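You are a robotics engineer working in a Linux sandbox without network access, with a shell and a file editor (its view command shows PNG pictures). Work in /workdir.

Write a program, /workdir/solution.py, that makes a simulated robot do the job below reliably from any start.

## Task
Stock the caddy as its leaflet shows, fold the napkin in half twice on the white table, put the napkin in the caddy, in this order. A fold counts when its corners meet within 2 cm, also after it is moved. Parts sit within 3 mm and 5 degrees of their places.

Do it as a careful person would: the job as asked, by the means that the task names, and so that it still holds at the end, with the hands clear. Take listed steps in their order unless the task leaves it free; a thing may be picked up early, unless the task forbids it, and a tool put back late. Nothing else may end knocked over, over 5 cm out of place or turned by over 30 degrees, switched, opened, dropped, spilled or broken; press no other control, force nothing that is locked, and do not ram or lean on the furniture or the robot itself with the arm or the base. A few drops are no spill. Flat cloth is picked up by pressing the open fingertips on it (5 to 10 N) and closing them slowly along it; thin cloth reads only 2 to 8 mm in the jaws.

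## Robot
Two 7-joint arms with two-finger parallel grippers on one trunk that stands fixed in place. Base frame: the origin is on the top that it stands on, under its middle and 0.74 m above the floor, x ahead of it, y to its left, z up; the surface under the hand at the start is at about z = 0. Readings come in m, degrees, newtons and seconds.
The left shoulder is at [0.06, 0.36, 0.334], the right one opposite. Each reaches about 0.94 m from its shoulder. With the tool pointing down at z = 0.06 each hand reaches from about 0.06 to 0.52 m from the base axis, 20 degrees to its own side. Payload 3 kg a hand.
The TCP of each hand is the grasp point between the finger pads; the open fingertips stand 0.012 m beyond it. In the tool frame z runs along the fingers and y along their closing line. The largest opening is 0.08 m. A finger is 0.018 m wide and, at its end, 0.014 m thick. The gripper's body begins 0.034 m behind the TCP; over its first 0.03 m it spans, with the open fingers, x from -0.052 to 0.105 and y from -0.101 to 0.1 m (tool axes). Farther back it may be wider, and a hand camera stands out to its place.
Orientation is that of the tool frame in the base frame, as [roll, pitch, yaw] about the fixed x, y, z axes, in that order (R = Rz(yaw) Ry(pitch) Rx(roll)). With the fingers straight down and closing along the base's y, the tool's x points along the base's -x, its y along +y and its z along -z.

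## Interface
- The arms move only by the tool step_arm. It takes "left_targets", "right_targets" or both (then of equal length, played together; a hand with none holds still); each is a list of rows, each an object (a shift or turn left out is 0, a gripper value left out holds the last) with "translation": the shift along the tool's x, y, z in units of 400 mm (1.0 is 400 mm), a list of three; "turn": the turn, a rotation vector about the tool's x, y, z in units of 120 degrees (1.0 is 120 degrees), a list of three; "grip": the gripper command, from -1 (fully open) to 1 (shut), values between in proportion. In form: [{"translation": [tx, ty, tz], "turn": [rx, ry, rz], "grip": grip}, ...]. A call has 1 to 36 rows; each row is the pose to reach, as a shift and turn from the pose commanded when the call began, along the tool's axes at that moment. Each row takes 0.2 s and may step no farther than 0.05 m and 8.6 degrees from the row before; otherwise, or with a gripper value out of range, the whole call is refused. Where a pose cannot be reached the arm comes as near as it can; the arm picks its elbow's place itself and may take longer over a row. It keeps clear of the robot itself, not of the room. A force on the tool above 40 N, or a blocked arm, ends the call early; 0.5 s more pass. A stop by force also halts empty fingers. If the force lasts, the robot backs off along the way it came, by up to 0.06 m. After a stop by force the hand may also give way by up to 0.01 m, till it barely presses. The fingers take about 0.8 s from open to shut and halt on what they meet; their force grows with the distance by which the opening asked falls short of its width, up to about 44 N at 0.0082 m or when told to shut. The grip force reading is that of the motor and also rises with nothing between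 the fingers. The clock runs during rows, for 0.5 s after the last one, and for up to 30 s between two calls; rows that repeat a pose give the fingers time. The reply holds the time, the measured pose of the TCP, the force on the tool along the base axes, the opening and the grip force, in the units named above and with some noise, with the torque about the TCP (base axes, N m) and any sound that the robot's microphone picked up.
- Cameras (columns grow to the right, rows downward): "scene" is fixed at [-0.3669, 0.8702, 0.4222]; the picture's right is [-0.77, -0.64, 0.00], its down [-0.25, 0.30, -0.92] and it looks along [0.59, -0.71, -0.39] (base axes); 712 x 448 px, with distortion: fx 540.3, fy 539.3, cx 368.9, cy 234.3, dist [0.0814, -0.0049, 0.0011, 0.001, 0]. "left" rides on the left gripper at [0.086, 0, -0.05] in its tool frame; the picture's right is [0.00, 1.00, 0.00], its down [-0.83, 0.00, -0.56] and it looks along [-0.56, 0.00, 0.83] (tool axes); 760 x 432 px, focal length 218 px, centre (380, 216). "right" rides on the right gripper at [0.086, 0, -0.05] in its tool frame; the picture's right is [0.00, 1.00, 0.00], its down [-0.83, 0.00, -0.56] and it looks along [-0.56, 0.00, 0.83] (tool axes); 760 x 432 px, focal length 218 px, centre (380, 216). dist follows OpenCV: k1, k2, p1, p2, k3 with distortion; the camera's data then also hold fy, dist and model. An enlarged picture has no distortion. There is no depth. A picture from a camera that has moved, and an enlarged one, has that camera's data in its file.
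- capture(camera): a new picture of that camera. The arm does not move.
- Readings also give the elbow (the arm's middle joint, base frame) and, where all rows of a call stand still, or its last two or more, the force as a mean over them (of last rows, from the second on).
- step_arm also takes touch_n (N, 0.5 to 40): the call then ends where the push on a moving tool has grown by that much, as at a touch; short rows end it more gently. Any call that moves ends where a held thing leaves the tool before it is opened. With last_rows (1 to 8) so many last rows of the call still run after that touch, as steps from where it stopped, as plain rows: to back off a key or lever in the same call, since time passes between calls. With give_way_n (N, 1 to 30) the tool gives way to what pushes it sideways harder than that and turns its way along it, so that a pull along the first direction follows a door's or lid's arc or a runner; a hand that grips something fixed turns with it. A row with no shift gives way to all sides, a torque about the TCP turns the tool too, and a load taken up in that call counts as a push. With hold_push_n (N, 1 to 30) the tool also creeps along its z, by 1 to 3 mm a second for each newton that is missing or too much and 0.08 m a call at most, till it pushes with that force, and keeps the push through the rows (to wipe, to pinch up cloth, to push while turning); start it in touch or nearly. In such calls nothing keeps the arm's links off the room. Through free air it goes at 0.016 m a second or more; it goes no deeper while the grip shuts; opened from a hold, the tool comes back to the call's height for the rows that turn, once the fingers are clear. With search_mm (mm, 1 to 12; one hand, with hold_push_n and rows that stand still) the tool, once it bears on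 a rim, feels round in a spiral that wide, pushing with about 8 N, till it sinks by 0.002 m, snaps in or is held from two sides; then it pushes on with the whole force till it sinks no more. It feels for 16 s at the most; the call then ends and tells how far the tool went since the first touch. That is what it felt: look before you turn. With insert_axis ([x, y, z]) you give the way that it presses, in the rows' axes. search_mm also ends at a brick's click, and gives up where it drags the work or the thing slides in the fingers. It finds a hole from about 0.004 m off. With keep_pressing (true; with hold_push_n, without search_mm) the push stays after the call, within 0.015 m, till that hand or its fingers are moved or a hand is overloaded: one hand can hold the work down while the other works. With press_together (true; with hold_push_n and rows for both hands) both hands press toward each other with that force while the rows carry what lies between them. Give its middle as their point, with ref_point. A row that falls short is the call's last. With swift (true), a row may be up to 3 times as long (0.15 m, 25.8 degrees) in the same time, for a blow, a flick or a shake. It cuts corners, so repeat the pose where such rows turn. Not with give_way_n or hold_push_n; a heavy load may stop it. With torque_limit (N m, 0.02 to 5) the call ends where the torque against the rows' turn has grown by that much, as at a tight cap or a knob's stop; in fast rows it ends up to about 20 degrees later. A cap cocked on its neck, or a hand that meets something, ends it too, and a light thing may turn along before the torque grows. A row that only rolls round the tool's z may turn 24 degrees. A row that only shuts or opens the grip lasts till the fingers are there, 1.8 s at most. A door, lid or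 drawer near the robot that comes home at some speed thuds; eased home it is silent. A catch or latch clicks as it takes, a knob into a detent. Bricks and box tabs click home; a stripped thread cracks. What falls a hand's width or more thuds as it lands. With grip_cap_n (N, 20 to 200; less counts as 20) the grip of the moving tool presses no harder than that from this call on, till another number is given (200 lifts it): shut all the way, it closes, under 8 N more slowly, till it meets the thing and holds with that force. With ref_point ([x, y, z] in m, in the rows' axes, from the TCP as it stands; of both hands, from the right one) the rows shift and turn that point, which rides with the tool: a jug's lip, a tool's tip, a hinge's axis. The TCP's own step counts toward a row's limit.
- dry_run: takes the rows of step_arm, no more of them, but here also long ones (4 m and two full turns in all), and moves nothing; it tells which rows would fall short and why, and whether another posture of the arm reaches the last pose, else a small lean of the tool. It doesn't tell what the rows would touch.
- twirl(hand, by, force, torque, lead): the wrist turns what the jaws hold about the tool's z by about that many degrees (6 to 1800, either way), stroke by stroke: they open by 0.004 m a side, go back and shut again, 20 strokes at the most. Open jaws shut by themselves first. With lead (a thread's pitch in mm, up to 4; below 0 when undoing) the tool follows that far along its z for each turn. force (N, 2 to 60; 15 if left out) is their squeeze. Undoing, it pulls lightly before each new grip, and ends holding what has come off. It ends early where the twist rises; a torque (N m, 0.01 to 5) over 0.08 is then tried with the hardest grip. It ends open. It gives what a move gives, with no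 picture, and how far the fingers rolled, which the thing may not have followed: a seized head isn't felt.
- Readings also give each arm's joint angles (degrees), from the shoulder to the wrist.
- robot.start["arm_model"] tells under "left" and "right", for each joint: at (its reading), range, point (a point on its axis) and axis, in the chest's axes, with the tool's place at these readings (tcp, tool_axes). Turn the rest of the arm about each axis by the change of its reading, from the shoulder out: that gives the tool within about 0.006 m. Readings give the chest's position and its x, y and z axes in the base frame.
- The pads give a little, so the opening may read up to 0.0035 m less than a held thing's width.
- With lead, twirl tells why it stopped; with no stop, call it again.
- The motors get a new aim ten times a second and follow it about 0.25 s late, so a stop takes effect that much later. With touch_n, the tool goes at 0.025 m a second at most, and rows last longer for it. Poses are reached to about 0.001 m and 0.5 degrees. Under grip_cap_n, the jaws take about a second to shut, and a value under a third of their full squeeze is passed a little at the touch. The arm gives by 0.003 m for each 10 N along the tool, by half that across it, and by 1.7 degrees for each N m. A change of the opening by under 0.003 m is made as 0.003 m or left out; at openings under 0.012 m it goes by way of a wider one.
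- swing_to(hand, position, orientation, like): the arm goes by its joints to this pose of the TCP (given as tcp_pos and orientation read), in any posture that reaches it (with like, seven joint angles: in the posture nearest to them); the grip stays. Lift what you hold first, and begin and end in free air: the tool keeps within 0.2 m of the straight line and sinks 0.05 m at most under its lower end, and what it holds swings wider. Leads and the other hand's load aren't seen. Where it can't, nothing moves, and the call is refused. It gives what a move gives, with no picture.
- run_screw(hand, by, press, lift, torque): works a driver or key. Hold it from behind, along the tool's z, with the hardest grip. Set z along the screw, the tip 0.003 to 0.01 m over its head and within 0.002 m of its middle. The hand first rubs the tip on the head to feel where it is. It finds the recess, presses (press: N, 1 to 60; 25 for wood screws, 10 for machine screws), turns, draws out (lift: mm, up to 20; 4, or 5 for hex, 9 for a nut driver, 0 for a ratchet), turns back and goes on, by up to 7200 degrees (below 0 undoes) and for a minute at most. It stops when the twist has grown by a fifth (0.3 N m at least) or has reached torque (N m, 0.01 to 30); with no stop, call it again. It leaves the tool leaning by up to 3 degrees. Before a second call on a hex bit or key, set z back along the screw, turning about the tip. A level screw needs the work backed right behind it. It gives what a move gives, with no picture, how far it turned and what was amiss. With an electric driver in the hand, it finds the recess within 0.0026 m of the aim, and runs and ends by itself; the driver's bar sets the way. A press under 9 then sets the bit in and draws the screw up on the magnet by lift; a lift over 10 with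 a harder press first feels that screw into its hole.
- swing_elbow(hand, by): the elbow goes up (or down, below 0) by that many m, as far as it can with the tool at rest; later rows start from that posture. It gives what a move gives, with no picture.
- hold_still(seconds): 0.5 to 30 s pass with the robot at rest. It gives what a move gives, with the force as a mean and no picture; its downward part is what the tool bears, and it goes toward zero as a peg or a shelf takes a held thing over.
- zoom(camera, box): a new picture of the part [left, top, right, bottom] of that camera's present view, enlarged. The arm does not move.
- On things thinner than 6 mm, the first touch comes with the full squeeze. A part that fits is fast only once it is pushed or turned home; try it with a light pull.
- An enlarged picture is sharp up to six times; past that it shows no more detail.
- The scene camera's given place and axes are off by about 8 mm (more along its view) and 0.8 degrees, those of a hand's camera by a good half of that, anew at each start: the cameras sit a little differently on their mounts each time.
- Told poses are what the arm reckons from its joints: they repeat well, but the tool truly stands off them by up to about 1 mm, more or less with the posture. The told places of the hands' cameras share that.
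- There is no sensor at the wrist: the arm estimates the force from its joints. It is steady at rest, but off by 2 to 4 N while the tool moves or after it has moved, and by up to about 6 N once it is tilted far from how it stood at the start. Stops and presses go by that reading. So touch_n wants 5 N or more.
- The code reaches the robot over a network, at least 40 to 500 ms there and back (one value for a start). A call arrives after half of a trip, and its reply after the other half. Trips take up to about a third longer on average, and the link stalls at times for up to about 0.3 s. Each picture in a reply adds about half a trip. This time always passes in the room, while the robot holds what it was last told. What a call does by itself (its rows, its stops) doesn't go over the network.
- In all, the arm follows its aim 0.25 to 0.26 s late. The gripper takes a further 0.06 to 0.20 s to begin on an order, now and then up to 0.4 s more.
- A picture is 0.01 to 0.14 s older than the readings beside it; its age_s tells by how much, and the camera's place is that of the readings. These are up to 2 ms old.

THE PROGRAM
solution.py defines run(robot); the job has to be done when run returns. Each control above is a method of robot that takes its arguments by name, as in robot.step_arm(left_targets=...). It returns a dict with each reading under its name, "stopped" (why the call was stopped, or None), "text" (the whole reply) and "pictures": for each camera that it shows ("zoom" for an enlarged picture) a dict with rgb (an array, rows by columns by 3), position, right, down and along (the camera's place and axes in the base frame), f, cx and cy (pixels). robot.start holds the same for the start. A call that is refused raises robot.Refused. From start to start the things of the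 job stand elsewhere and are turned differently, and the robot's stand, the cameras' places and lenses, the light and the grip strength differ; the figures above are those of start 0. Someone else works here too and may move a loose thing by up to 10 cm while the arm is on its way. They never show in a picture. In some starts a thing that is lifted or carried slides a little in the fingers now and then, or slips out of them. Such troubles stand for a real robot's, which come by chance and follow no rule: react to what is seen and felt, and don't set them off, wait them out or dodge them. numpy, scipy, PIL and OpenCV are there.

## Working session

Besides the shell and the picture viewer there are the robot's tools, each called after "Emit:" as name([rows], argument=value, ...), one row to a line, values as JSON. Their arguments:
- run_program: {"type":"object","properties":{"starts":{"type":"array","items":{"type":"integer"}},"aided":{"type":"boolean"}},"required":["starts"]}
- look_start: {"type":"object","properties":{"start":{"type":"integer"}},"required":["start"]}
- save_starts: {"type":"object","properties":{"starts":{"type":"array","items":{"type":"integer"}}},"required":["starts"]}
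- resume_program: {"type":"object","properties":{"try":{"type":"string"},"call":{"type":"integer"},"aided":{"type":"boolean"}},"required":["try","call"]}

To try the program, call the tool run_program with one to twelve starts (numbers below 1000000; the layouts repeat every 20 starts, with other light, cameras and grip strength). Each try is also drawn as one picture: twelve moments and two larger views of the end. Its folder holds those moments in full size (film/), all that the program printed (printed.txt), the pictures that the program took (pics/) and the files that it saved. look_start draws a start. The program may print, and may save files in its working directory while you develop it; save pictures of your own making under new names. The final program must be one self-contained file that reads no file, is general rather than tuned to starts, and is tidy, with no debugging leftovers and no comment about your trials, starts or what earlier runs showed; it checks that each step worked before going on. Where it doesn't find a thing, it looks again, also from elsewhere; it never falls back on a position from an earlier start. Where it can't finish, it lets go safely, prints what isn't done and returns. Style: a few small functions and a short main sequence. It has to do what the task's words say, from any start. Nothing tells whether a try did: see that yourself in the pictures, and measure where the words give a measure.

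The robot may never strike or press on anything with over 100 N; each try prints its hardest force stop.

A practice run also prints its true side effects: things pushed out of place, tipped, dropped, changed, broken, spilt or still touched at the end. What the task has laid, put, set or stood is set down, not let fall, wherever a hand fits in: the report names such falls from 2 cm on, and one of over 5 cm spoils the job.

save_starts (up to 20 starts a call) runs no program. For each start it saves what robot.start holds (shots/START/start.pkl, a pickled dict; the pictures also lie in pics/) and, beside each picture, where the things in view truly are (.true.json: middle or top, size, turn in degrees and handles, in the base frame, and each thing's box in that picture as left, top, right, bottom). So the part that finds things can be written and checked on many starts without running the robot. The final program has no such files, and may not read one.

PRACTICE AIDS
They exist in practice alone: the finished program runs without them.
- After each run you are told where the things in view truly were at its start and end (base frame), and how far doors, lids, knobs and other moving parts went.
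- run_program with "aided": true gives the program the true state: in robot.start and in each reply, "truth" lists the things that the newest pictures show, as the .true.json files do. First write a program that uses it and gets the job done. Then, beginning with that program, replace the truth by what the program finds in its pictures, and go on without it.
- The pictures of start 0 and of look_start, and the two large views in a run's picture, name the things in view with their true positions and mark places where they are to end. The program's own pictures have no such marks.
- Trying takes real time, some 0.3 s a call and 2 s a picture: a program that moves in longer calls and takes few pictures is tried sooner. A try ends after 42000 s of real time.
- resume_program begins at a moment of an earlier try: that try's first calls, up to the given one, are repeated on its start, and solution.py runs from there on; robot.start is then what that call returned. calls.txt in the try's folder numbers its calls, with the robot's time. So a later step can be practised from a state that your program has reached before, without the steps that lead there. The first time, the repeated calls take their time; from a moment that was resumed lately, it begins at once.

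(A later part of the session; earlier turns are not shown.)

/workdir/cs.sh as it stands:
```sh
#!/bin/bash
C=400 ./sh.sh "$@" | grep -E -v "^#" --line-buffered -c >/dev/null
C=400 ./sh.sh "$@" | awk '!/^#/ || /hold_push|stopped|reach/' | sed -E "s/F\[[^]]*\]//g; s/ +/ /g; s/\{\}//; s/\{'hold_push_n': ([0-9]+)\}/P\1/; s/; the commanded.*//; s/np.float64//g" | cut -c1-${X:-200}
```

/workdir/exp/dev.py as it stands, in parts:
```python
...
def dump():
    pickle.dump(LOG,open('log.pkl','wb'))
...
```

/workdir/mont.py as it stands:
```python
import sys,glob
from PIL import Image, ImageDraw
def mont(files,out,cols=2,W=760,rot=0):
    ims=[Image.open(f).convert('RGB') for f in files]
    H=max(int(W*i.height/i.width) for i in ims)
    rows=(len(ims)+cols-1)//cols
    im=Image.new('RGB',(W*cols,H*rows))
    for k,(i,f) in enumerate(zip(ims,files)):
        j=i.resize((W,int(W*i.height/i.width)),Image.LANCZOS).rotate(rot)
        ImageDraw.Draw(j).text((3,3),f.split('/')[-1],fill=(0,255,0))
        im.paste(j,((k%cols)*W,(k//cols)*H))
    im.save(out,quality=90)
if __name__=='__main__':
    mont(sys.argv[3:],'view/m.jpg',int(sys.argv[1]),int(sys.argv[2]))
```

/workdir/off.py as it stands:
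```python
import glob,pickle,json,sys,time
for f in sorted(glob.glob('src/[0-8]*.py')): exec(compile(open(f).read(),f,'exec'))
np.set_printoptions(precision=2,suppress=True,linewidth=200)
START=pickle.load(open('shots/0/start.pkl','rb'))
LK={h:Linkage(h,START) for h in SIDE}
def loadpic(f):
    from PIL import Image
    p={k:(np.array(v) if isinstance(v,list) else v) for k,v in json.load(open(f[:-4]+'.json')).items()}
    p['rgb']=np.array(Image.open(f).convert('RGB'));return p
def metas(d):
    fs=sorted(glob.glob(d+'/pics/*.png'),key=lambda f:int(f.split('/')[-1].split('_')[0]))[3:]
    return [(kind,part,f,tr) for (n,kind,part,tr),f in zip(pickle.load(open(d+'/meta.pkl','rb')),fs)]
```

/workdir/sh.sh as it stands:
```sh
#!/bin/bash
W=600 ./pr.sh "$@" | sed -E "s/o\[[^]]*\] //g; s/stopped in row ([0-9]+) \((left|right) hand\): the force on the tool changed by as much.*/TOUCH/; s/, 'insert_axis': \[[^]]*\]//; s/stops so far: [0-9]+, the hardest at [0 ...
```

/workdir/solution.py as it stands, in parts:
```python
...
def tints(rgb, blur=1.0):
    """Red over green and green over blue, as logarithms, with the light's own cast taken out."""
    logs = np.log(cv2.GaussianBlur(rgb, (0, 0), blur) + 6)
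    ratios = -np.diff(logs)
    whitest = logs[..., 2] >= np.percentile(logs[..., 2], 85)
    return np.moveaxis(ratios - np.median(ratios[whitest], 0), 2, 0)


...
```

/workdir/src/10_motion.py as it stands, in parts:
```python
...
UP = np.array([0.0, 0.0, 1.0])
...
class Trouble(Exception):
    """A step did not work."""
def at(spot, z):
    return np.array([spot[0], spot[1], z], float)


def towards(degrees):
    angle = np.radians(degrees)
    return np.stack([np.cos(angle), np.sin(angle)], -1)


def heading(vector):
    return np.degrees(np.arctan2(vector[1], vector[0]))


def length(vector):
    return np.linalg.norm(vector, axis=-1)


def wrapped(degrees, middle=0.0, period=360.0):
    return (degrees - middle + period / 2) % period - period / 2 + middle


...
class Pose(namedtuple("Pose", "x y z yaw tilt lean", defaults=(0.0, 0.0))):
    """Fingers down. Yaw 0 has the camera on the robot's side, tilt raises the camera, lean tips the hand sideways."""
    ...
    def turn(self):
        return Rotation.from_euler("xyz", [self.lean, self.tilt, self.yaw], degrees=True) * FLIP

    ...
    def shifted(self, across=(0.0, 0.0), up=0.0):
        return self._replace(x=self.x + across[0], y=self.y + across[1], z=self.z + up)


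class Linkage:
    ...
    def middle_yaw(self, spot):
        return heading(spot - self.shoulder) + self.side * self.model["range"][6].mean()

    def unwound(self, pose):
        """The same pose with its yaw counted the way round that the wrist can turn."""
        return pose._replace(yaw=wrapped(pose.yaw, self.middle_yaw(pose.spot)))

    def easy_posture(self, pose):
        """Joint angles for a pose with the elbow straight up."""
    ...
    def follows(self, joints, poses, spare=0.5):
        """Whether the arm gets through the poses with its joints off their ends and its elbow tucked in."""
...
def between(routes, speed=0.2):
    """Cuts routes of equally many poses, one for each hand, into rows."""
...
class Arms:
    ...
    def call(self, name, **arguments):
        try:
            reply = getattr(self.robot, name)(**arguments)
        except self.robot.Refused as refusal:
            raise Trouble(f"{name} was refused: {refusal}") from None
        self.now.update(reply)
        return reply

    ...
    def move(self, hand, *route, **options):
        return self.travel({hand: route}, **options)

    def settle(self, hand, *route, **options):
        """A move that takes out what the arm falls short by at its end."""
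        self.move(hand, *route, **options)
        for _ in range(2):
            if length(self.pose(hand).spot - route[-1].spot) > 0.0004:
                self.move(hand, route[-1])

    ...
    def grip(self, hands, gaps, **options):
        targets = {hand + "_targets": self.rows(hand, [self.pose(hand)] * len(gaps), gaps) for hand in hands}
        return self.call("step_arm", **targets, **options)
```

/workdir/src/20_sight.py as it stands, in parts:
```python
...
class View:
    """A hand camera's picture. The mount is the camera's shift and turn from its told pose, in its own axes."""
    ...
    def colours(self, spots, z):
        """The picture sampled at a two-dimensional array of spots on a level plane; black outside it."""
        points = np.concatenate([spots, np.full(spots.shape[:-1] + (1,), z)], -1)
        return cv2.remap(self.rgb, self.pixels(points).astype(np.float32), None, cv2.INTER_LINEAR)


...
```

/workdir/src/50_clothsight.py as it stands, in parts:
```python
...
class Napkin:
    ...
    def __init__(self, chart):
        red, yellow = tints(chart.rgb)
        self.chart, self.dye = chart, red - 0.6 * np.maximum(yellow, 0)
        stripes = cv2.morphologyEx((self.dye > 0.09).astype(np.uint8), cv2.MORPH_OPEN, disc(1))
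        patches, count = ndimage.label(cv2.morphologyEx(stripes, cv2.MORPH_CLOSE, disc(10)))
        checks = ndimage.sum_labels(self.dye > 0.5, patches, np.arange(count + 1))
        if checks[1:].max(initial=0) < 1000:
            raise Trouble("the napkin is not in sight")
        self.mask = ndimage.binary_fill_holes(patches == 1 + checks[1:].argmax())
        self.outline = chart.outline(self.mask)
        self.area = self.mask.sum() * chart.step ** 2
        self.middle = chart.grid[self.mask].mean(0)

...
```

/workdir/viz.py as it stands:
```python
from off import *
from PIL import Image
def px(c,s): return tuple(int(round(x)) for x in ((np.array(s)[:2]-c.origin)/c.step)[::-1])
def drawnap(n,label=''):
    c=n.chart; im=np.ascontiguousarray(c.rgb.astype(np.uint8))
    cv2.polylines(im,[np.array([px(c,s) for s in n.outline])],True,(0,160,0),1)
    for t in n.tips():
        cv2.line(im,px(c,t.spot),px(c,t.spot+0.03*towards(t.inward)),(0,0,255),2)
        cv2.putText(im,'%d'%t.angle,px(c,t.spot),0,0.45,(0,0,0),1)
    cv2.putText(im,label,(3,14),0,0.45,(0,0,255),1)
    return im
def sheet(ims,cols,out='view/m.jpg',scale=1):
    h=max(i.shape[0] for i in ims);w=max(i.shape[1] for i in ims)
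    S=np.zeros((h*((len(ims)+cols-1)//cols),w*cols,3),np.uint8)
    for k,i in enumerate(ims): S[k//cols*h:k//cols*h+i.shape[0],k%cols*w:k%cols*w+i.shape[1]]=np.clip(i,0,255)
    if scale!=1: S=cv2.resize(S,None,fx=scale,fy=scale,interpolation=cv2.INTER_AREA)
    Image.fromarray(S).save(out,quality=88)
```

```bash
cd /workdir
python3 - <<'E'
from viz import *
m=metas('runs/015_start30')
import mont
mont.mont([f for k,p,f,_ in m if k=='survey' or p in('honey pot lid','salt cap','pepper cap','sauce cap')],'view/m.jpg',4,380)
F={'salt':((.402,-.447),.074,.006),'pepper':((.402,-.52),.074,.006),'bottle':((.402,-.593),.121,.003),'pot':((.328,-.56),.056,.008),'lid':((.328,-.48),.016,.014),
'c1':((.254,-.447),.021,.008),'c2':((.254,-.52),.021,.008),'bc':((.254,-.593),.024,.004),'h0':((.477,-.434),.022,.01),'h3':((.477,-.606),.022,.01),'floor':((.29,-.42),.006,.008)}
A={}
for d in sorted(glob.glob('runs/015*')):
    for k,p,f,_ in metas(d):
        if k=='survey':
            v=View(loadpic(f),np.zeros(6)); L=np.log(v.rgb+6); w=np.median(L[L[...,2]>=np.percentile(L[...,2],85)],0)
            for n,(s,z,r) in F.items():
                c=np.median(np.log(v.colours((s+r*towards(np.arange(0,360,20)))[None],z)[0]+6),0)-w
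                A.setdefault(n,[]).append((c[0]-c[1],c[1]-c[2],c[1]))
for n,a in A.items(): print(n,np.percentile(a,[10,50,90],axis=0).T.ravel())
E
```

```text
salt [-0.02 -0.01  0.01 -0.04 -0.03  0.   -0.61 -0.21  0.05]
pepper [ 0.15  0.23  0.27  0.26  0.6   0.7  -1.84 -1.67 -1.24]
bottle [ 1.02  1.07  1.22  0.56  0.7   0.94 -2.02 -1.8  -1.67]
pot [ 0.57  0.61  0.65  1.34  1.43  1.61 -1.91 -1.79 -1.63]
lid [ 0.27  0.29  0.3   1.38  1.63  1.81 -1.02 -0.9  -0.76]
c1 [-0.05 -0.02  0.03 -0.09 -0.05  0.01 -3.53 -0.52  0.09]
c2 [ 0.01  0.03  0.07  0.    0.02  0.05 -1.   -0.82 -0.62]
bc [-0.04  0.16  0.2  -0.08  0.13  0.24 -3.62 -2.23 -2.09]
h0 [-0.05  0.37  0.51 -0.07  0.71  1.41 -3.64 -1.52 -1.06]
h3 [-0.05  0.43  0.54 -0.09  1.21  1.36 -3.51 -1.63 -1.39]
floor [ 0.16  0.29  0.32  0.12  0.3   0.44 -1.06 -0.83 -0.51]
```

View /workdir/view/m.jpg

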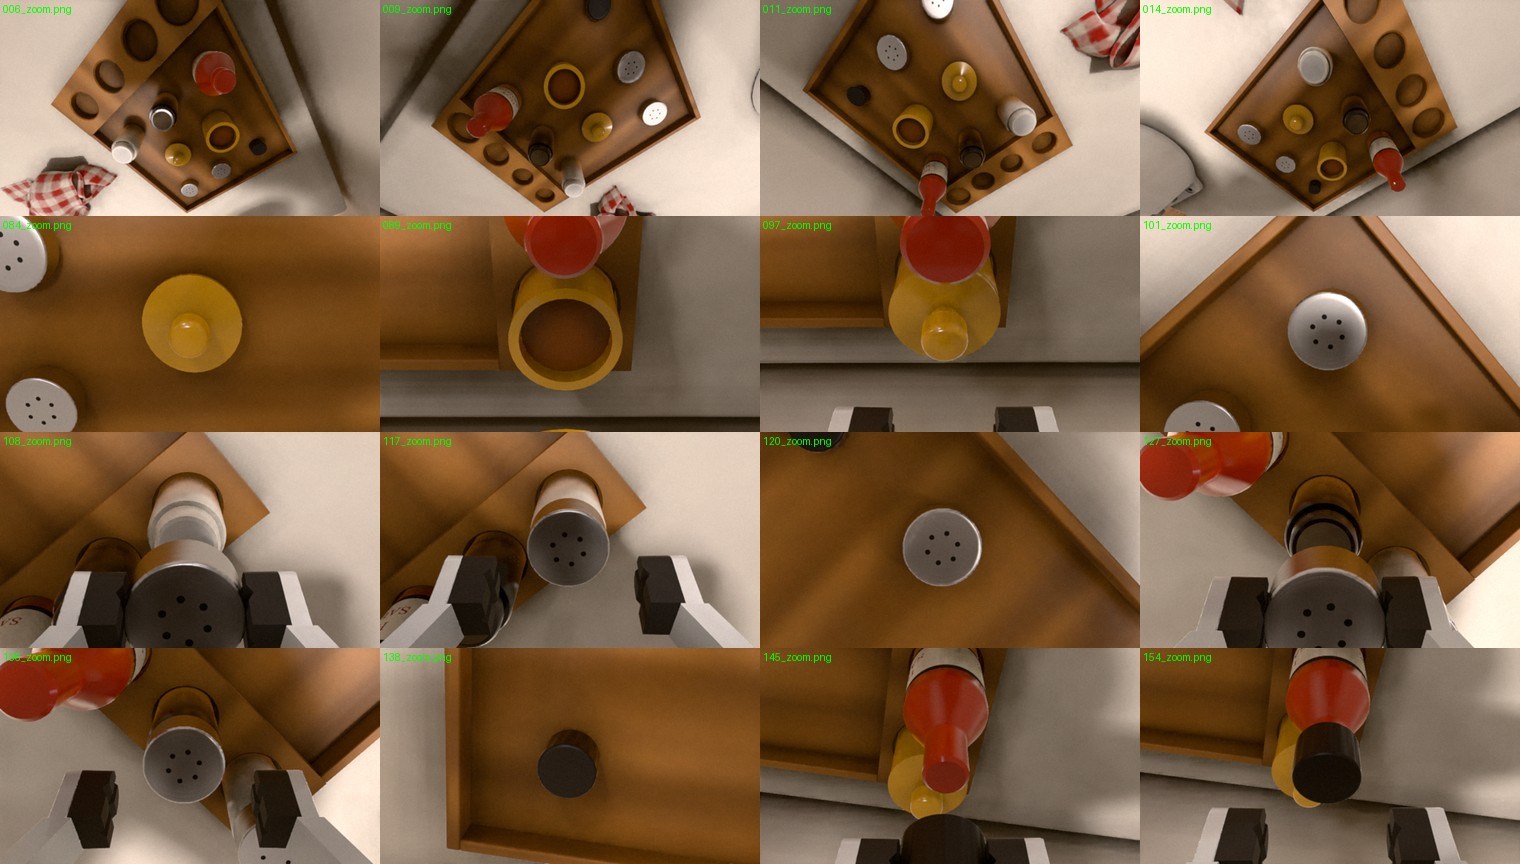

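```bash
cd /workdir && cat > src/20_sight.py <<'E'


# ---------------------------------------------------------------- sight

EYE = np.array([0.086, 0.0, -0.05])
EYE_AXES = np.array([[0.0, 1.0, 0.0], [-0.827, 0.0, -0.562], [-0.562, 0.0, 0.827]])
FOCAL, FRAME = 218, np.array([760, 432])


class View:
    """A hand camera's picture. The mount is the camera's shift and turn from its told pose, in its own axes."""

    def __init__(self, picture, mount):
        self.rgb = np.asarray(picture["rgb"], np.float32)
        self.white = np.median(self.rgb[self.rgb[..., 2] >= np.percentile(self.rgb[..., 2], 85)], 0)
        self.told = np.array(picture["position"]), np.array([picture[key] for key in ("right", "down", "along")])
        self.focal, self.centre = picture["f"], np.array([picture["cx"], picture["cy"]])
        self.remount(mount)

    def remount(self, mount):
        place, axes = self.told
        self.place = place + mount[:3] @ axes
        self.axes = Rotation.from_rotvec(mount[3:]).as_matrix() @ axes

    def pixels(self, points):
        seen = (points - self.place) @ self.axes.T
        return seen[..., :2] / np.maximum(seen[..., 2:], 1e-3) * self.focal + self.centre

    def spots(self, pixels, z):
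        """Where the rays through these pixels meet a level plane."""
        rays = (pixels - self.centre) / self.focal @ self.axes[:2] + self.axes[2]
        return self.place[:2] + rays[..., :2] * ((z - self.place[2]) / rays[..., 2])[..., None]


class Chart:
    """A level plane of a view redrawn from straight above, rows along x and columns along y."""

    def __init__(self, view, middle, reach, z, step=0.001):
        self.origin, self.step = np.asarray(middle) - reach, step
        count = int(2 * reach / step) + 1
        self.grid = self.origin + step * np.dstack(np.indices((count, count)))
        pixels = view.pixels(np.dstack([self.grid, np.full((count, count), z)]))
        self.rgb = cv2.remap(view.rgb, pixels.astype(np.float32), None, cv2.INTER_LINEAR)
        self.logs = np.log((cv2.GaussianBlur(self.rgb, (0, 0), 1) + 6) / (view.white + 6))

    @property
    def shades(self):
        """Red over green, green over blue and brightness, as logarithms that are zero for white."""
        return np.dstack([-np.diff(self.logs), self.logs[..., 1]])

    def outline(self, mask):
        contours, _ = cv2.findContours(mask.astype(np.uint8), cv2.RETR_EXTERNAL, cv2.CHAIN_APPROX_NONE)
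        return self.origin + self.step * max(contours, key=cv2.contourArea)[:, 0, ::-1]

    def read(self, layer, spots):
        cells = np.clip(np.round((spots - self.origin) / self.step).astype(int), 0, len(layer) - 1)
        return layer[cells[..., 0], cells[..., 1]]


def disc(radius):
    return cv2.getStructuringElement(cv2.MORPH_ELLIPSE, (2 * radius + 1,) * 2)


def opened(mask, radius):
    return cv2.morphologyEx(mask.astype(np.uint8), cv2.MORPH_OPEN, disc(radius))


def closed(mask, radius):
    return cv2.morphologyEx(mask.astype(np.uint8), cv2.MORPH_CLOSE, disc(radius))


def look(arms, middle, reach, z):
    """The right hand's picture of a level disc, enlarged as far as that allows."""
    pose = arms.pose("right")
    rim = np.array([at(middle + reach * way, z) for way in towards(np.arange(0, 360, 15))])
    seen = (pose.turn.inv().apply(rim - pose.place) - EYE) @ EYE_AXES.T
    pixels = np.clip(seen[:, :2] / np.maximum(seen[:, 2:], 0.01) * FOCAL + FRAME / 2, 0, FRAME).round()
    reply = arms.call("zoom", camera="right", box=[int(edge) for edge in (*pixels.min(0), *pixels.max(0))])
    return View(reply["pictures"]["zoom"], arms.mount)
E
cat > src/30_parts.py <<'E'


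# ---------------------------------------------------------------- the caddy and its parts

CADDY_SIZE, CADDY_TOP = np.array([0.304, 0.24]), 0.022
TRAY_SIZE, TRAY_MIDDLE, TRAY_FLOOR = np.array([0.228, 0.228]), np.array([-0.029, 0.0]), 0.006
HOLES = np.array([(0.12, 0.0864), (0.12, 0.0288), (0.12, -0.0288), (0.12, -0.0864)])

# A mark is what a thing is known by: level circles at a height above its foot, and the shade at their centre.
Mark = namedtuple("Mark", "height radii shade")
HOLE_MARKS = [Mark(0.016, (radius, radius + 0.0016), None) for radius in (0.0182, 0.0182, 0.0202, 0.0232)]
WHITE, GREY, BLACK = (0, 0, -0.4), (0.22, 0.5, -1.6), (0.15, 0.15, -2.2)
RED, AMBER, YELLOW = (1.08, 0.7, -1.8), (0.61, 1.45, -1.8), (0.29, 1.6, -0.9)

# In the leaflet's order. The seat is the height of the foot once the part is in its place.
Part = namedtuple("Part", "name radius height grip_height grip_width hole seat mark")
PARTS = [
    Part("salt shaker", 0.0175, 0.068, 0.046, 0.035, 0, TRAY_FLOOR, Mark(0.068, (0.0115, 0.0132), WHITE)),
    Part("pepper shaker", 0.0175, 0.068, 0.046, 0.035, 1, TRAY_FLOOR, Mark(0.068, (0.0115, 0.0132), GREY)),
    Part("sauce bottle", 0.0195, 0.115, 0.106, 0.017, 2, TRAY_FLOOR, Mark(0.115, (0.007, 0.0085), RED)),
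    Part("honey pot", 0.0225, 0.05, 0.048, 0.045, 3, TRAY_FLOOR, Mark(0.05, (0.0185, 0.0227), AMBER)),
    Part("honey pot lid", 0.0225, 0.029, 0.028, 0.016, 3, 0.05, Mark(0.01, (0.0227,), YELLOW)),
    Part("salt cap", 0.017, 0.015, 0.016, 0.034, 0, 0.064, Mark(0.0135, (0.017,), WHITE)),
    Part("pepper cap", 0.017, 0.015, 0.016, 0.034, 1, 0.064, Mark(0.0135, (0.017,), WHITE)),
    Part("sauce cap", 0.012, 0.018, 0.016, 0.024, 2, 0.106, Mark(0.018, (0.0115,), BLACK)),
]


class Caddy(namedtuple("Caddy", "x y angle")):
    """Its own first axis points from the tray to the row of holes."""

    @property
    def axes(self):
        return towards(np.array([self.angle, self.angle + 90]))

    @property
    def corners(self):
        return self.spot(np.array([(1, 1), (1, -1), (-1, -1), (-1, 1)]) * CADDY_SIZE / 2)

    def spot(self, own=(0.0, 0.0)):
        return self[:2] + np.asarray(own) @ self.axes

    def beyond(self, spots, size=CADDY_SIZE, middle=(0.0, 0.0)):
        return (np.abs((spots - self.spot(middle)) @ self.axes.T) - size / 2).max(-1)

    def seat(self, part):
        return at(self.spot(HOLES[part.hole]), part.seat)

    def uppermost(self, hole, placed):
        """The mark and the foot of whatever shows on top at a hole."""
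        stack = [(part.mark, self.seat(part)) for part in placed if part.hole == hole]
        return stack[-1] if stack else (HOLE_MARKS[hole], at(self.spot(HOLES[hole]), TRAY_FLOOR))
E
cat > src/35_partsight.py <<'E'


def ring_scores(chart, radii):
    """For each cell, how much of the circles round it shows as an edge; 1 is all of them."""
    slopes = np.gradient(chart.logs, axis=0) + 1j * np.gradient(chart.logs, axis=1)
    edges = (slopes ** 2).sum(-1)
    edges /= cv2.dilate(np.abs(edges), disc(2)) + 4e-4
    reach = int(max(radii) / chart.step) + 3
    around = np.arange(-reach, reach + 1)[:, None] + 1j * np.arange(-reach, reach + 1)
    weights = sum(np.exp(-(np.abs(around) - radius / chart.step) ** 2 / 0.8) for radius in radii)
    kernel = weights / weights.sum() * np.exp(2j * np.angle(around))
    return cv2.filter2D(edges.real, -1, kernel.real) + cv2.filter2D(edges.imag, -1, kernel.imag)


def pinpoint(view, mark, foot, reach):
    """The exact foot of a thing that stands within reach of the given one, and how clearly it shows."""
    chart = Chart(view, foot[:2], reach + max(mark.radii) + 0.003, foot[2] + mark.height, 0.0004)
    scores = ring_scores(chart, mark.radii) * (length(chart.grid - foot[:2]) < reach)
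    peak = chart.grid[np.unravel_index(scores.argmax(), scores.shape)]
    weights = np.maximum(scores - 0.8 * scores.max(), 1e-9) * (length(chart.grid - peak) < 0.001)
    return at(np.average(chart.grid.reshape(-1, 2), 0, weights.ravel()), foot[2]), scores.max()


def search(views, mark, foot, reach, taken):
    """The rough foot of a thing that at least two views agree on, away from the spots already taken."""
    layers = []
    for view in views:
        chart = Chart(view, foot[:2], reach + 0.03, foot[2] + mark.height)
        likeness = np.exp(-length((cv2.blur(chart.shades, (7, 7)) - mark.shade) / (0.3, 0.6, 1.2)) ** 2)
        layers.append(cv2.dilate(ring_scores(chart, mark.radii) * likeness, disc(8)))
    scores = cv2.blur(np.sort(layers, 0)[-3:-1].mean(0), (7, 7)) * (length(chart.grid - foot[:2]) < reach)
    for other in taken:
        scores[length(chart.grid - other[:2]) < 0.026] = 0
    print('     search %.2f'%scores.max(),end='') #DEBUG
    best = chart.grid[np.unravel_index(scores.argmax(), scores.shape)]
    print('/%.2f'%scores[length(chart.grid-best)>0.026].max(),end='') #DEBUG
    return at(best, foot[2]) if scores.max() > 0.15 else None


def rough_caddy(view):
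    """The wooden rectangle of the right size, turned so that its holes lie on the side away from the robot."""
    chart = Chart(view, view.place[:2], 0.45, CADDY_TOP, 0.0015)
    wood = closed(opened((chart.shades[..., :2] > (0.15, 0.3)).all(-1), 2), 3)
    patches, count = ndimage.label(opened(ndimage.binary_fill_holes(wood), 18))
    for patch in range(1, count + 1):
        middle, size, angle = cv2.minAreaRect(np.float32(chart.outline(patches == patch)))
        if np.abs(sorted(size, reverse=True) - CADDY_SIZE).max() < 0.03:
            holes = cv2.dilate(ring_scores(chart, (0.0185, 0.0205, 0.0235)), disc(8))
            ways = [Caddy(*middle, wrapped(angle + 90 * (size[0] < size[1]) + turn)) for turn in (0, 180)]
            return max(ways, key=lambda caddy: chart.read(holes, caddy.spot(HOLES)).sum())
    return None


def align(views, marks, feet, mount):
    """Finds how the camera sits on its mount and where the things stand, so that all views agree."""
    heights = feet[:, 2] + [mark.height for mark in marks]
    for reach in (0.015, 0.004):
        found = [[pinpoint(view, mark, foot, reach) for mark, foot in zip(marks, feet)] for view in views]
        pixels = [view.pixels(np.c_[[foot[:2] for foot, _ in row], heights]) for view, row in zip(views, found)]
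        weights = np.clip(np.array([[score for _, score in row] for row in found]) / 0.2 - 1, 0.01, 1)[..., None]

        def misses(guess):
            spots = guess[6:].reshape(-1, 2)
            for view in views:
                view.remount(guess[:6])
            seen = np.array([view.spots(row, heights) for view, row in zip(views, pixels)])
            row_length = length(spots[0] - spots[3]) - length(HOLES[0] - HOLES[3])
            return np.r_[(weights * (seen - spots)).ravel(), row_length, 0.05 * guess[:6]]

        guess = least_squares(misses, np.r_[mount, feet[:, :2].ravel()], loss="soft_l1", f_scale=0.0003).x
        misses(guess)
        mount, feet = guess[:6], np.c_[guess[6:].reshape(-1, 2), feet[:, 2]]
    return mount, feet
E
cat > /tmp/sv.py <<'E'
from off import *
SRC=np.array([(.402,-.447),(.402,-.52),(.402,-.593),(.328,-.56),(.328,-.48),(.254,-.447),(.254,-.52),(.254,-.593)])
T=np.r_[Caddy(.357,-.52,0).spot(HOLES),SRC]
M={}
for d in sorted(glob.glob('runs/015*')):
    m=metas(d); t=time.time()
    c=rough_caddy(View(loadpic(m[0][2]),np.zeros(6)))
    vs=[View(loadpic(f),np.zeros(6)) for k,_,f,_ in m if k=='survey']
    marks,feet=map(list,zip(*[c.uppermost(h,[]) for h in range(4)]))
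    for p in PARTS:
        feet.append(search(vs,p.mark,at(c.spot(),TRAY_FLOOR),0.24,feet)); marks.append(p.mark)
    mt,ft=align(vs,marks,np.array(feet),np.zeros(6)); M[d]=mt
    e=np.array([f[:2]-T[length(T-f[:2]).argmin()] for f in ft])*1000
    print('\n',d[-7:],np.round(c,3),1000*mt[:3],np.degrees(mt[3:]),'%.1fs'%(time.time()-t),'mean',e.mean(0),'\n  ',np.round((e-e.mean(0)).ravel(),1))
pickle.dump(M,open('/tmp/mounts.pkl','wb'))
E
python3 - < /tmp/sv.py | sed -E 's/ +/ /g; s/search//g'
```

```text
  0.33/0.12  0.39/0.12  0.23/0.02  0.55/0.11  0.43/0.12  0.52/0.46  0.46/0.20  0.66/0.11
 start28 [ 0.36 -0.52 0. ] [-4.71 -2.28 4.38] [ 0.26 -0.06 -0.07] 5.6s mean [0.08 1.45] 
 [-0.1 -0.3 -0.4 -0.4 -0.6 -0.4 -0.9 -0.2 0.7 -0.3 0.5 -0.4 -0.1 -0.1 0.2 -0.1 0.6 0. -0.1 1.2 -0.1 0.3 0.2 0.6]
  0.33/0.13  0.34/0.13  0.21/0.05  0.55/0.11  0.44/0.11  0.60/0.57  0.57/0.19  0.60/0.13
 start29 [ 0.36 -0.52 -0.36] [ 3.08 -2.66 -4.62] [0.03 0.11 0.09] 5.2s mean [0.05 0.53] 
 [-0.1 -0.1 -0.5 -0.3 -0.6 -0.3 -0.7 -0.1 0.3 -0.4 0.3 -0.4 0.2 0.7 0.2 -0.1 0.6 -0.2 0. 0.7 -0. -0. 0.3 0.5]
  0.35/0.13  0.35/0.13  0.26/0.02  0.55/0.11  0.41/0.09  0.57/0.56  0.56/0.22  0.62/0.13
 start30 [ 0.36 -0.53 0. ] [ 1.7 -2.53 -4.12] [ 0.37 -0.29 -0.19] 5.4s mean [ 1.05 -0.19] 
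 [ 0.2 -0.6 -0.5 -0.7 -0.7 -0.8 -1.4 -0.5 0.7 -0.9 0.1 -0.5 -0.5 1. 0. 0.2 0.8 -0. 0.6 1. 0.3 0.5 0.2 1.2]
  0.33/0.13  0.35/0.12  0.24/0.01  0.57/0.10  0.48/0.11  0.55/0.48  0.48/0.19  0.51/0.16
 start31 [ 0.35 -0.52 0. ] [2.27 0.93 5.08] [0.51 0.21 0.08] 5.6s mean [-0.16 0.01] 
 [-1.2 0.7 -0.7 0.5 -0. 0.6 0.1 0.8 -0.1 -0.1 0.4 0. 0.5 0.7 0.6 -0.5 0.4 -0.5 -0.7 -0.5 -0. -1. 0.8 -0.7]
  0.35/0.13  0.33/0.12  0.31/0.01  0.38/0.09  0.40/0.08  0.66/0.61  0.61/0.21  0.59/0.10
 start32 [ 0.35 -0.52 0. ] [ 1.47 1.69 -6.93] [ 0.49 -0.08 -0.11] 5.6s mean [-0.47 0.49] 
 [-0. -0.3 -0.4 -0.4 -0.5 -0.4 -0.9 -0.4 0.5 -0.4 0.2 -0.5 -0.5 0.8 0.1 -0.1 0.6 -0.1 0.1 0.3 0.3 0.7 0.5 0.8]
  0.33/0.14  0.33/0.13  0.26/0.01  0.55/0.12  0.44/0.14  0.55/0.50  0.50/0.20  0.61/0.14
 start33 [ 0.35 -0.53 0. ] [ 1.82 0.94 -0.52] [-0. -0.46 -0.12] 5.7s mean [-1.66 0. ] 
 [ 0.4 -0.3 0.1 -0.3 -0.5 -0.5 -0.9 -0.3 0.9 -0.2 0.6 -0.4 -0.1 -0.2 0.1 -0.1 0.6 0.1 -0.5 1.3 -0.4 0.4 -0.3 0.6]
```

```bash
cd /workdir && cat > /tmp/hv.py <<'E'
from off import *
M=pickle.load(open('/tmp/mounts.pkl','rb'))
SRC=np.array([(.402,-.447),(.402,-.52),(.402,-.593),(.328,-.56),(.328,-.48),(.254,-.447),(.254,-.52),(.254,-.593)])
c=Caddy(.3573,-.52,0);N=[p.name for p in PARTS]
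R={}
for d in sorted(M):
    for k,n,f,tr in metas(d):
        if not n: continue
        i=N.index(n);p=PARTS[i];v=View(loadpic(f),M[d])
        mark,foot={'source':(p.mark,at(SRC[i],.006)),'target':c.uppermost(p.hole,PARTS[:i]),'placed':c.uppermost(p.hole,PARTS[:i+1])}[k]
        s,sc=pinpoint(v,mark,foot,0.005)
        other=max(pinpoint(v,mark,foot+at(0.015*w,0),0.005)[1] for w in towards(np.arange(0,360,60)))
        R.setdefault((i,k),[]).append('%+.1f %+.1f %02d/%02d'%(*(1000*(s-foot)[:2]),100*sc,100*other))
for (i,k),r in R.items(): print('%-13s %s'%(N[i],k[:3]),' | '.join(r))
E
python3 - < /tmp/hv.py
```

```text
salt shaker   sou +0.9 +1.0 48/22 | -0.3 +1.1 43/21 | +1.8 -0.2 47/17 | +0.7 +0.3 47/19 | -0.0 +0.2 48/17 | -0.6 +0.2 49/18
salt shaker   tar -0.2 +2.0 48/12 | -0.3 +2.2 46/12 | +0.8 +1.2 45/08 | -0.3 +1.1 49/11 | -1.1 +1.3 45/09 | -1.9 +1.3 49/14
salt shaker   pla -0.3 +0.6 49/16 | -0.8 +1.2 46/25 | +0.9 +0.3 46/21 | -0.0 +0.9 49/20 | -1.8 +0.3 43/19 | -1.0 -0.1 49/17
pepper shaker sou +0.6 +0.8 46/26 | +0.7 +0.6 43/26 | +1.2 -0.6 42/25 | +0.4 -0.2 46/26 | -0.7 -0.2 42/26 | -0.8 -0.4 47/26
pepper shaker tar +0.4 +1.5 47/11 | +1.1 +1.3 45/10 | +1.4 +0.3 46/10 | +0.5 +0.4 49/11 | -0.1 +0.6 44/09 | -0.9 +1.0 48/12
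pepper shaker pla +0.3 +0.8 50/25 | +1.1 +1.4 48/27 | +1.3 -0.3 48/24 | +0.3 -0.4 50/23 | -0.9 +0.3 50/24 | -0.6 -0.8 53/25
sauce bottle  sou +0.7 +1.2 29/12 | -0.1 +1.3 28/15 | +1.5 +0.1 26/15 | +0.7 +0.6 27/13 | -0.6 +0.6 26/14 | -0.6 +0.5 28/14
sauce bottle  tar +0.5 +1.3 28/13 | +0.1 +0.9 26/12 | +1.2 -0.3 27/13 | +0.2 +0.4 25/12 | -0.5 +0.3 25/15 | -1.4 +0.4 27/14
sauce bottle  pla +0.8 +1.5 27/12 | -2.3 +2.3 26/11 | +1.2 -0.5 26/12 | +0.2 +0.2 25/13 | -2.6 +1.1 23/12 | -1.4 +0.4 25/13
honey pot     sou +1.0 +0.9 63/29 | +0.3 +0.3 56/26 | +1.9 -0.5 58/23 | +1.0 -0.5 60/25 | -0.1 +0.3 57/20 | -0.5 -0.5 61/30
honey pot     tar +0.3 +0.5 53/17 | +0.0 +0.2 49/15 | +1.4 -0.9 48/12 | +0.4 -0.7 51/16 | -0.3 -0.1 47/10 | -1.3 -0.3 54/18
honey pot     pla +0.2 +0.5 59/21 | -0.2 +1.5 44/21 | +1.2 -0.4 53/21 | -0.2 -0.7 54/20 | -0.8 -0.0 53/17 | -0.7 +0.7 53/23
honey pot lid sou +0.9 +1.5 68/25 | +0.8 +0.8 68/20 | +1.9 -0.0 67/16 | +0.6 -0.4 66/15 | +0.3 +0.7 61/15 | -0.8 +0.1 70/21
honey pot lid tar +0.1 +0.5 65/23 | +0.3 +0.6 59/21 | +1.2 -0.9 61/18 | -0.0 -1.6 63/20 | -0.2 -0.5 60/14 | -0.6 +0.0 62/23
honey pot lid pla +0.3 +2.0 43/18 | +0.8 +2.0 42/13 | +0.9 +0.5 43/13 | -0.0 +0.9 43/14 | -0.8 +1.3 40/18 | +0.2 +1.4 42/15
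salt cap      sou +0.9 +0.4 67/29 | +0.1 +0.7 70/29 | +1.8 -0.6 74/26 | +1.2 -0.3 68/28 | -0.1 +0.3 68/21 | -0.4 -0.9 70/31
salt cap      tar -0.2 +0.5 30/18 | -0.5 +0.8 27/22 | -1.9 +3.1 25/24 | +0.3 +0.6 29/25 | -1.7 +0.4 23/20 | -0.4 -0.9 29/21
salt cap      pla +0.6 +0.4 56/29 | +0.2 +0.7 49/32 | +1.3 -0.4 51/28 | +1.0 -0.2 54/26 | -0.3 +0.2 53/23 | +0.2 -1.1 54/24
pepper cap    sou +0.8 +1.6 70/18 | +0.5 +1.4 75/13 | +1.6 +0.2 75/12 | +0.5 +0.5 74/12 | -0.3 +0.7 75/10 | -0.4 +0.8 66/15
pepper cap    tar +0.7 +1.7 36/18 | -2.0 -3.6 32/14 | -1.1 -1.8 33/16 | +0.4 +0.5 34/15 | -1.2 +0.7 27/16 | -0.2 +0.1 33/14
pepper cap    pla +1.1 +2.2 61/19 | +0.4 +1.6 54/19 | +1.3 +0.7 59/16 | +0.6 +0.6 59/18 | -0.8 +1.4 57/15 | -0.2 +1.0 60/20
sauce cap     sou +0.8 +1.4 64/22 | +0.4 +0.6 62/18 | +1.6 -0.2 66/17 | +1.0 -0.1 61/16 | +0.3 +0.5 58/11 | -0.6 -0.0 59/20
sauce cap     tar +1.1 +1.2 30/20 | -0.8 +1.1 30/15 | +1.2 -0.5 33/14 | +0.6 +0.1 35/14 | -0.9 +0.0 36/14 | -0.9 +0.2 34/17
sauce cap     pla +0.2 +1.9 57/19 | +0.4 +1.9 59/12 | +1.3 +0.2 63/12 | +1.1 +1.1 57/13 | +0.2 +0.1 57/14 | -0.5 +1.0 57/20
```

```bash
cd /workdir
cat >> src/35_partsight.py <<'E'


def find_caddy(arms):
    for y in (-0.42, -0.2, -0.5):
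        arms.move("right", Pose(0.46, y, 0.3, 0, 30))
        caddy = rough_caddy(View(arms.call("capture", camera="right")["pictures"]["right"], arms.mount))
        if caddy:
            return caddy
    raise Trouble("the caddy is not in sight")


def survey(arms, placed, loose):
    """Turns the wrist above the caddy and gives the caddy's pose and the feet of the loose parts."""
    caddy = find_caddy(arms)
    spot, views = caddy.spot((0.015, 0)), []
    for height, reach, turns in ((0.21, 0.19, (120, 30, -60, -150)), (0.26, 0.3, (-110, -20, 70, 150))):
        for turn in turns:
            arms.move("right", Pose(*spot, height, arms.links["right"].middle_yaw(spot) + turn))
            views.append(look(arms, caddy.spot(), reach, CADDY_TOP))
        marks, feet = map(list, zip(*(caddy.uppermost(hole, placed) for hole in range(4))))
        for part in loose:
            foot = search(views, part.mark, at(caddy.spot(), TRAY_FLOOR), reach + 0.03, feet)
            if foot is None and part == PARTS[len(placed)]:
                foot = search(views, part.mark, caddy.seat(part), 0.012, [])
            if foot is None:
                break
            marks.append(part.mark)
            feet.append(foot if caddy.beyond(foot[:2]) < 0 else at(foot, 0))
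        else:
            arms.mount, feet = align(views, marks, np.array(feet), arms.mount)
            caddy = Caddy(*feet[:4, :2].mean(0), heading(feet[0] - feet[3]) - 90)
            return Caddy(*caddy.spot(-HOLES.mean(0)), caddy.angle), dict(zip(loose, feet[4:]))
    raise Trouble(f"the {part.name} is nowhere to be seen standing")
E
cat > src/40_stock.py <<'E'


# ---------------------------------------------------------------- stocking

OVER_PARTS = 0.16


def hand_points(gap):
    """Points that fill the fingers, the gripper's body, its camera and the wrist, in the tool's axes."""
    boxes = [((-0.009, 0.009), (gap / 2, gap / 2 + 0.014), (-0.01, 0.012)),
             ((-0.01, 0.01), (gap / 2, gap / 2 + 0.03), (-0.034, -0.015)),
             ((-0.03, 0.03), (0, 0.101), (-0.1, -0.034)),
             ((-0.055, -0.03), (0, 0.016), (-0.08, -0.045)),
             ((0.075, 0.11), (0, 0.016), (-0.08, -0.045)),
             ((0.03, 0.11), (0, 0.016), (-0.1, -0.07)),
             ((-0.05, 0.05), (0, 0.05), (-0.28, -0.27))]
    half = np.array([point for box in boxes
                     for point in product(*(np.linspace(*span, int(np.ptp(span) / 0.012) + 2) for span in box))])
    return np.vstack([half, half * (1, -1, 1)])


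def clearance(pose, hand, caddy, standing):
    """The hand's room from the caddy and the parts. On the outer side it has to keep close over the caddy."""
    points = pose.place + pose.turn.apply(hand)
    spots, heights = points[:, :2], points[:, 2]
    frame = np.max([caddy.beyond(spots), -caddy.beyond(spots, TRAY_SIZE, TRAY_MIDDLE), heights - CADDY_TOP], 0)
    room = [frame.min(), spots[:, 1].min() - caddy.corners[:, 1].min() + 0.045]
    for part, foot in standing.items():
        away, over = length(spots - foot[:2]), heights - foot[2]
        room += [np.maximum(away - part.radius, over - 0.65 * part.height).min(),
                 np.maximum(away - max(part.mark.radii) - 0.002, over - part.height).min()]
    return min(room)


def carrying_route(part, pick, put, standing):
    """From the grasp to above the place, no higher than it takes to pass over what stands near the way."""
    way = np.linspace(pick.spot, put.spot, 20)
    level = max(pick.z + 0.06, put.z + 0.045)
    for other, foot in standing.items():
        near = length(way - foot[:2]).min() < other.radius + part.radius + 0.015
        level = max(level, foot[2] + other.height + (part.grip_height + 0.015 if near else 0.005))
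    bend = pick.shifted(0.15 * (put.spot - pick.spot)) if pick.tilt else pick
    return [pick.shifted(up=0.025), bend.height(level), put.height(max(level, put.z + 0.075))]


def plan_transfer(links, part, source, caddy, standing):
    """The roomiest and most upright way of holding the hand in which the arm can make the whole transfer."""
    hand = hand_points(part.grip_width + 0.014)
    options = []
    for tilt in (0, 5, 15, 25, 32):
        ends = [{yaw: links.unwound(Pose(*foot, yaw, tilt).shifted(up=part.grip_height)) for yaw in range(0, 360, 5)}
                for foot in (source, caddy.seat(part))]
        rooms = [{yaw: clearance(pose, hand, caddy, standing) for yaw, pose in end.items()} for end in ends]
        for yaw, spin in product(ends[0], range(-150, 181, 30)):
            pick, put = ends[0][yaw], ends[1][(yaw + spin) % 360]
            room = min(rooms[0][yaw], rooms[1][(yaw + spin) % 360], 0.01)
            strain = sum(abs(pose.yaw - heading(pose.spot - links.shoulder)) for pose in (pick, put))
            if room > 0:
                options.append((tilt + abs(spin) + strain / 20 - 3000 * room, pick, put))
    hopeless = set()
    for _, pick, put in sorted(options):
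        if pick not in hopeless:
            route = [pick, *carrying_route(part, pick, put, standing), put]
            if links.follows(links.easy_posture(put), between([route[::-1]])[0], 2.5):
                return pick, put
            hopeless.add(pick)
    raise Trouble(f"there is no safe way to move the {part.name}")


def sighted(arms, mark, foot):
    """How far off its expected place a thing under the hand stands."""
    found, score = pinpoint(look(arms, foot[:2], 0.045, foot[2] + mark.height), mark, foot, 0.025)
    print('     sighted',np.round(1000*(found-foot)[:2],1),'%.2f'%score) #DEBUG
    if score < 0.2 or length(found - foot) > 0.005:
        raise Trouble("something is not where it should stand")
    return (found - foot)[:2]


def holds(arms, part):
    return abs(arms.gap("right") - part.grip_width + 0.001) < 0.004


def take(arms, part, foot, pick, route):
    halfway = route[-1].shifted((pick.spot - route[-1].spot) / 2)
    arms.move("right", arms.pose("right").height(OVER_PARTS), halfway.height(OVER_PARTS), route[1],
              gap=part.grip_width + 0.014)
    pick = pick.shifted(sighted(arms, part.mark, foot))
    arms.settle("right", pick.height(foot[2] + part.height + 0.022))
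    if arms.move("right", pick, speed=0.025, touch_n=8)["stopped"] and arms.pose("right").z > pick.z + 0.003:
        raise Trouble(f"the fingers met something beside the {part.name}")
    arms.settle("right", pick)
    arms.grip(["right"], [0])
    if not holds(arms, part):
        raise Trouble(f"the {part.name} is not between the fingers")
    arms.move("right", *route[:2], route[2])


def lower_into_place(arms, part, put):
    """Lowers the part by touch. Where it meets a rim, it is lifted off and tried close by."""
    depth = (CADDY_TOP if part.seat == TRAY_FLOOR else TRAY_FLOOR + PARTS[part.hole].height) - part.seat
    ways = towards(put.yaw + np.array([0, 180, 90, 270, 45, 225, 135, 315]))
    for offset in [(0, 0), *(0.002 * ways[:4]), *(0.004 * ways)]:
        over = put.shifted(offset, depth + 0.01)
        arms.settle("right", arms.pose("right").height(over.z), over, speed=0.1)
        arms.move("right", put.shifted(offset, -0.005), speed=0.015, touch_n=6)
        print('     lowered',np.round(1000*np.array(offset),1),round(1000*(arms.pose('right').z-put.z),1)) #DEBUG
        if not holds(arms, part):
            raise Trouble(f"the {part.name} slipped out")
        if arms.pose("right").z < put.z + 0.55 * depth:
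            return
    raise Trouble(f"the {part.name} does not go into its place")


def place(arms, part, caddy, placed, put):
    if not holds(arms, part):
        raise Trouble(f"the {part.name} slipped out")
    offset = sighted(arms, *caddy.uppermost(part.hole, placed))
    lower_into_place(arms, part, put.shifted(offset))
    if part.name.endswith("cap"):
        reply = arms.grip(["right"], [0] * 8, hold_push_n=28, insert_axis=put.turn.inv().apply(-UP).tolist())
        if "snap" not in reply["text"] and arms.pose("right").z > put.z + 0.0005:
            raise Trouble(f"the {part.name} did not click")
    arms.grip(["right"], [part.grip_width + 0.012])
    arms.move("right", arms.pose("right").shifted(up=0.07))
    sighted(arms, part.mark, caddy.seat(part) + at(offset, 0))


def stock_caddy(arms):
    caddy, feet = survey(arms, [], PARTS)
    for count, part in enumerate(PARTS):
        placed, waiting = PARTS[:count], PARTS[count + 1:]
        in_hand = False
        for tries_left in range(3, -1, -1):
            print(part.name,arms.now['time_s']) #DEBUG
            try:
                if in_hand:
                    put = put.shifted(caddy.seat(part)[:2] - put.spot)
                    arms.move("right", put.height(arms.pose("right").z))
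                else:
                    standing = {other: feet[other] for other in waiting}
                    standing |= {other: caddy.seat(other) for other in placed if other.hole != part.hole}
                    pick, put = plan_transfer(arms.links["right"], part, feet[part], caddy, standing)
                    take(arms, part, feet[part], pick, carrying_route(part, pick, put, standing))
                place(arms, part, caddy, placed, put)
                break
            except Trouble as trouble:
                print('TROUBLE',trouble) #DEBUG
                if not tries_left:
                    raise
                in_hand = holds(arms, part)
                arms.move("right", arms.pose("right").height(0.2))
                caddy, feet = survey(arms, placed, waiting if in_hand else [part, *waiting])
    return caddy
E
python3 - <<'E'
s=open('src/10_motion.py').read()
s=s.replace('''        self.move(hand, *route, **options)
        for _ in range(2):
''','''        if len(route) > 1 or length(self.pose(hand).place - route[0].place) > 0.002:
            self.move(hand, *route, **options)
        for _ in range(2):
''')
open('src/10_motion.py','w').write(s)
s=open('src/50_clothsight.py').read()
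s=s.replace("red, yellow = tints(chart.rgb)","red, yellow, _ = np.moveaxis(chart.shades, 2, 0)")
s=s.replace('''        stripes = cv2.morphologyEx((self.dye > 0.09).astype(np.uint8), cv2.MORPH_OPEN, disc(1))
        patches, count = ndimage.label(cv2.morphologyEx(stripes, cv2.MORPH_CLOSE, disc(10)))
''','''        patches, count = ndimage.label(closed(opened(self.dye > 0.09, 1), 10))
''')
open('src/50_clothsight.py','w').write(s)
E
cat > /tmp/pl.py <<'E'
from off import *
cad=Caddy(0.357,-0.52,0)
SRC=[(.402,-.447),(.402,-.52),(.402,-.593),(.328,-.56),(.328,-.48),(.254,-.447),(.254,-.52),(.254,-.593)]
for swap in (0,1):
  if swap: SRC[5],SRC[6]=SRC[6],SRC[5]
  where={p:at(s,0.006) for p,s in zip(PARTS,SRC)}
  L=LK['right']
  for p in PARTS:
    t=time.time(); tg=cad.seat(p)
    st={o:f for o,f in where.items() if o!=p and not (o.hole==p.hole and length(f[:2]-tg[:2])<0.01)}
    if not swap or 'cap' in p.name:
        a,b=plan_transfer(L,p,where[p],cad,st)
        hp=hand_points(p.grip_width+.014)
        rt=between([[a,*carrying_route(p,a,b,st),b]])[0]
        print(p.name,np.round(a[3:5]),np.round(b[3:5]),'room %.3f %.3f way %.3f'%(clearance(a,hp,cad,st),clearance(b,hp,cad,st),min(clearance(x,hp,cad,st) for x in rt)),'level %.3f'%carrying_route(p,a,b,st)[1].z,'%.1fs'%(time.time()-t))
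    where[p]=tg
E
python3 - < /tmp/pl.py
```

```text
salt shaker [-30.   0.] [-30.   0.] room 0.012 0.012 way 0.012 level 0.126 0.4s
pepper shaker [-120.    0.] [-120.    0.] room 0.012 0.012 way 0.012 level 0.126 0.3s
sauce bottle [-60.   0.] [-60.   0.] room 0.016 0.026 way 0.016 level 0.172 0.4s
honey pot [-65.   0.] [-65.   0.] room 0.024 0.003 way 0.003 level 0.184 0.4s
honey pot lid [-90.   5.] [-90.   5.] room 0.027 0.004 way 0.004 level 0.164 0.5s
salt cap [-45.  25.] [-45.  25.] room 0.004 0.013 way 0.013 level 0.126 1.9s
pepper cap [40. 25.] [40. 25.] room 0.005 0.005 way 0.005 level 0.126 1.2s
sauce cap [-90.   5.] [-90.   5.] room 0.007 0.030 way 0.012 level 0.167 0.5s
salt cap [-35.  15.] [-35.  15.] room 0.009 0.011 way 0.011 level 0.126 0.6s
pepper cap [40. 32.] [40. 32.] room 0.004 0.004 way 0.004 level 0.126 1.3s
sauce cap [-90.   5.] [-90.   5.] room 0.007 0.030 way 0.012 level 0.167 0.5s
```

```bash
cd /workdir && python3 - <<'E'
s=open('src/40_stock.py').read()
s=s.replace('''                else:
                    standing = {''','''                else:
                    twin = min((other for other in feet if other.mark == part.mark and other not in placed),
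                               key=lambda other: length(feet[other] - caddy.seat(part)))
                    feet[part], feet[twin] = feet[twin], feet[part]
                    standing = {''')
open('src/40_stock.py','w').write(s)
E
./cs.sh 013; ls runs/013_start3/pics/*.png | wc -l; rm -f view/m.jpg; python3 mont.py 3 520 $(ls runs/013_start3/pics/*.png | tail -9)
```

```text
== runs/013_start3/printed.txt
 napkin vu [[-133, -197], [177, -160], [166, 156], [-150, 134]] z [0.011 0.001 0.006 0.001] open 0.92 top 0.023 
#5 t=90.2 l [ 0.3177 -0.0517 0.0142] [-48 0 0] g0.0021/44.3 r [ 0.5081 -0.2555 0.0136] [-48 0 0] g0.0021/44.3 P8 
 napkin vu [[-116, -197], [173, -167], [150, 163], [-133, 135]] z [0.012 0.001 0.004 0.001] open 0.86 top 0.021 
 napkin vu [[-37, -190], [-37, -179], [-50, 153], [-50, 143]] z [0.011 0.001 0.001 0.001] open 0.51 top 0.015 
 GAPS {'01': 14, '23': 9}
outline [[-50, 153], [-37, -190], [124, -177], [109, 152]]
#18 t=117.8 r [ 0.4286 -0.1388 0.0145] [43 0 0] g0.0025/43.8 P8 
 napkin vu [[-35, -173], [-37, -165], [-43, 132], [-38, 114]] z [0.012 0.001 0.001 0.004] open 0.43 top 0.026 
 napkin vu [[-50, -53], [-35, -40], [-37, -20], [-15, -23]] z [0.017 0.013 0.009 0.017] open 0.08 top 0.182 
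 napkin vu [[-49, -111], [-37, -109], [-39, -108], [-21, -89]] z [0.009 0.001 0.001 0.001] open 0.25 top 0.035 
 GAPS {'01': 14, '02': 12, '03': 35, '12': 2, '13': 25, '23': 26}
real 367.1084318161011 13:31:20
9
```

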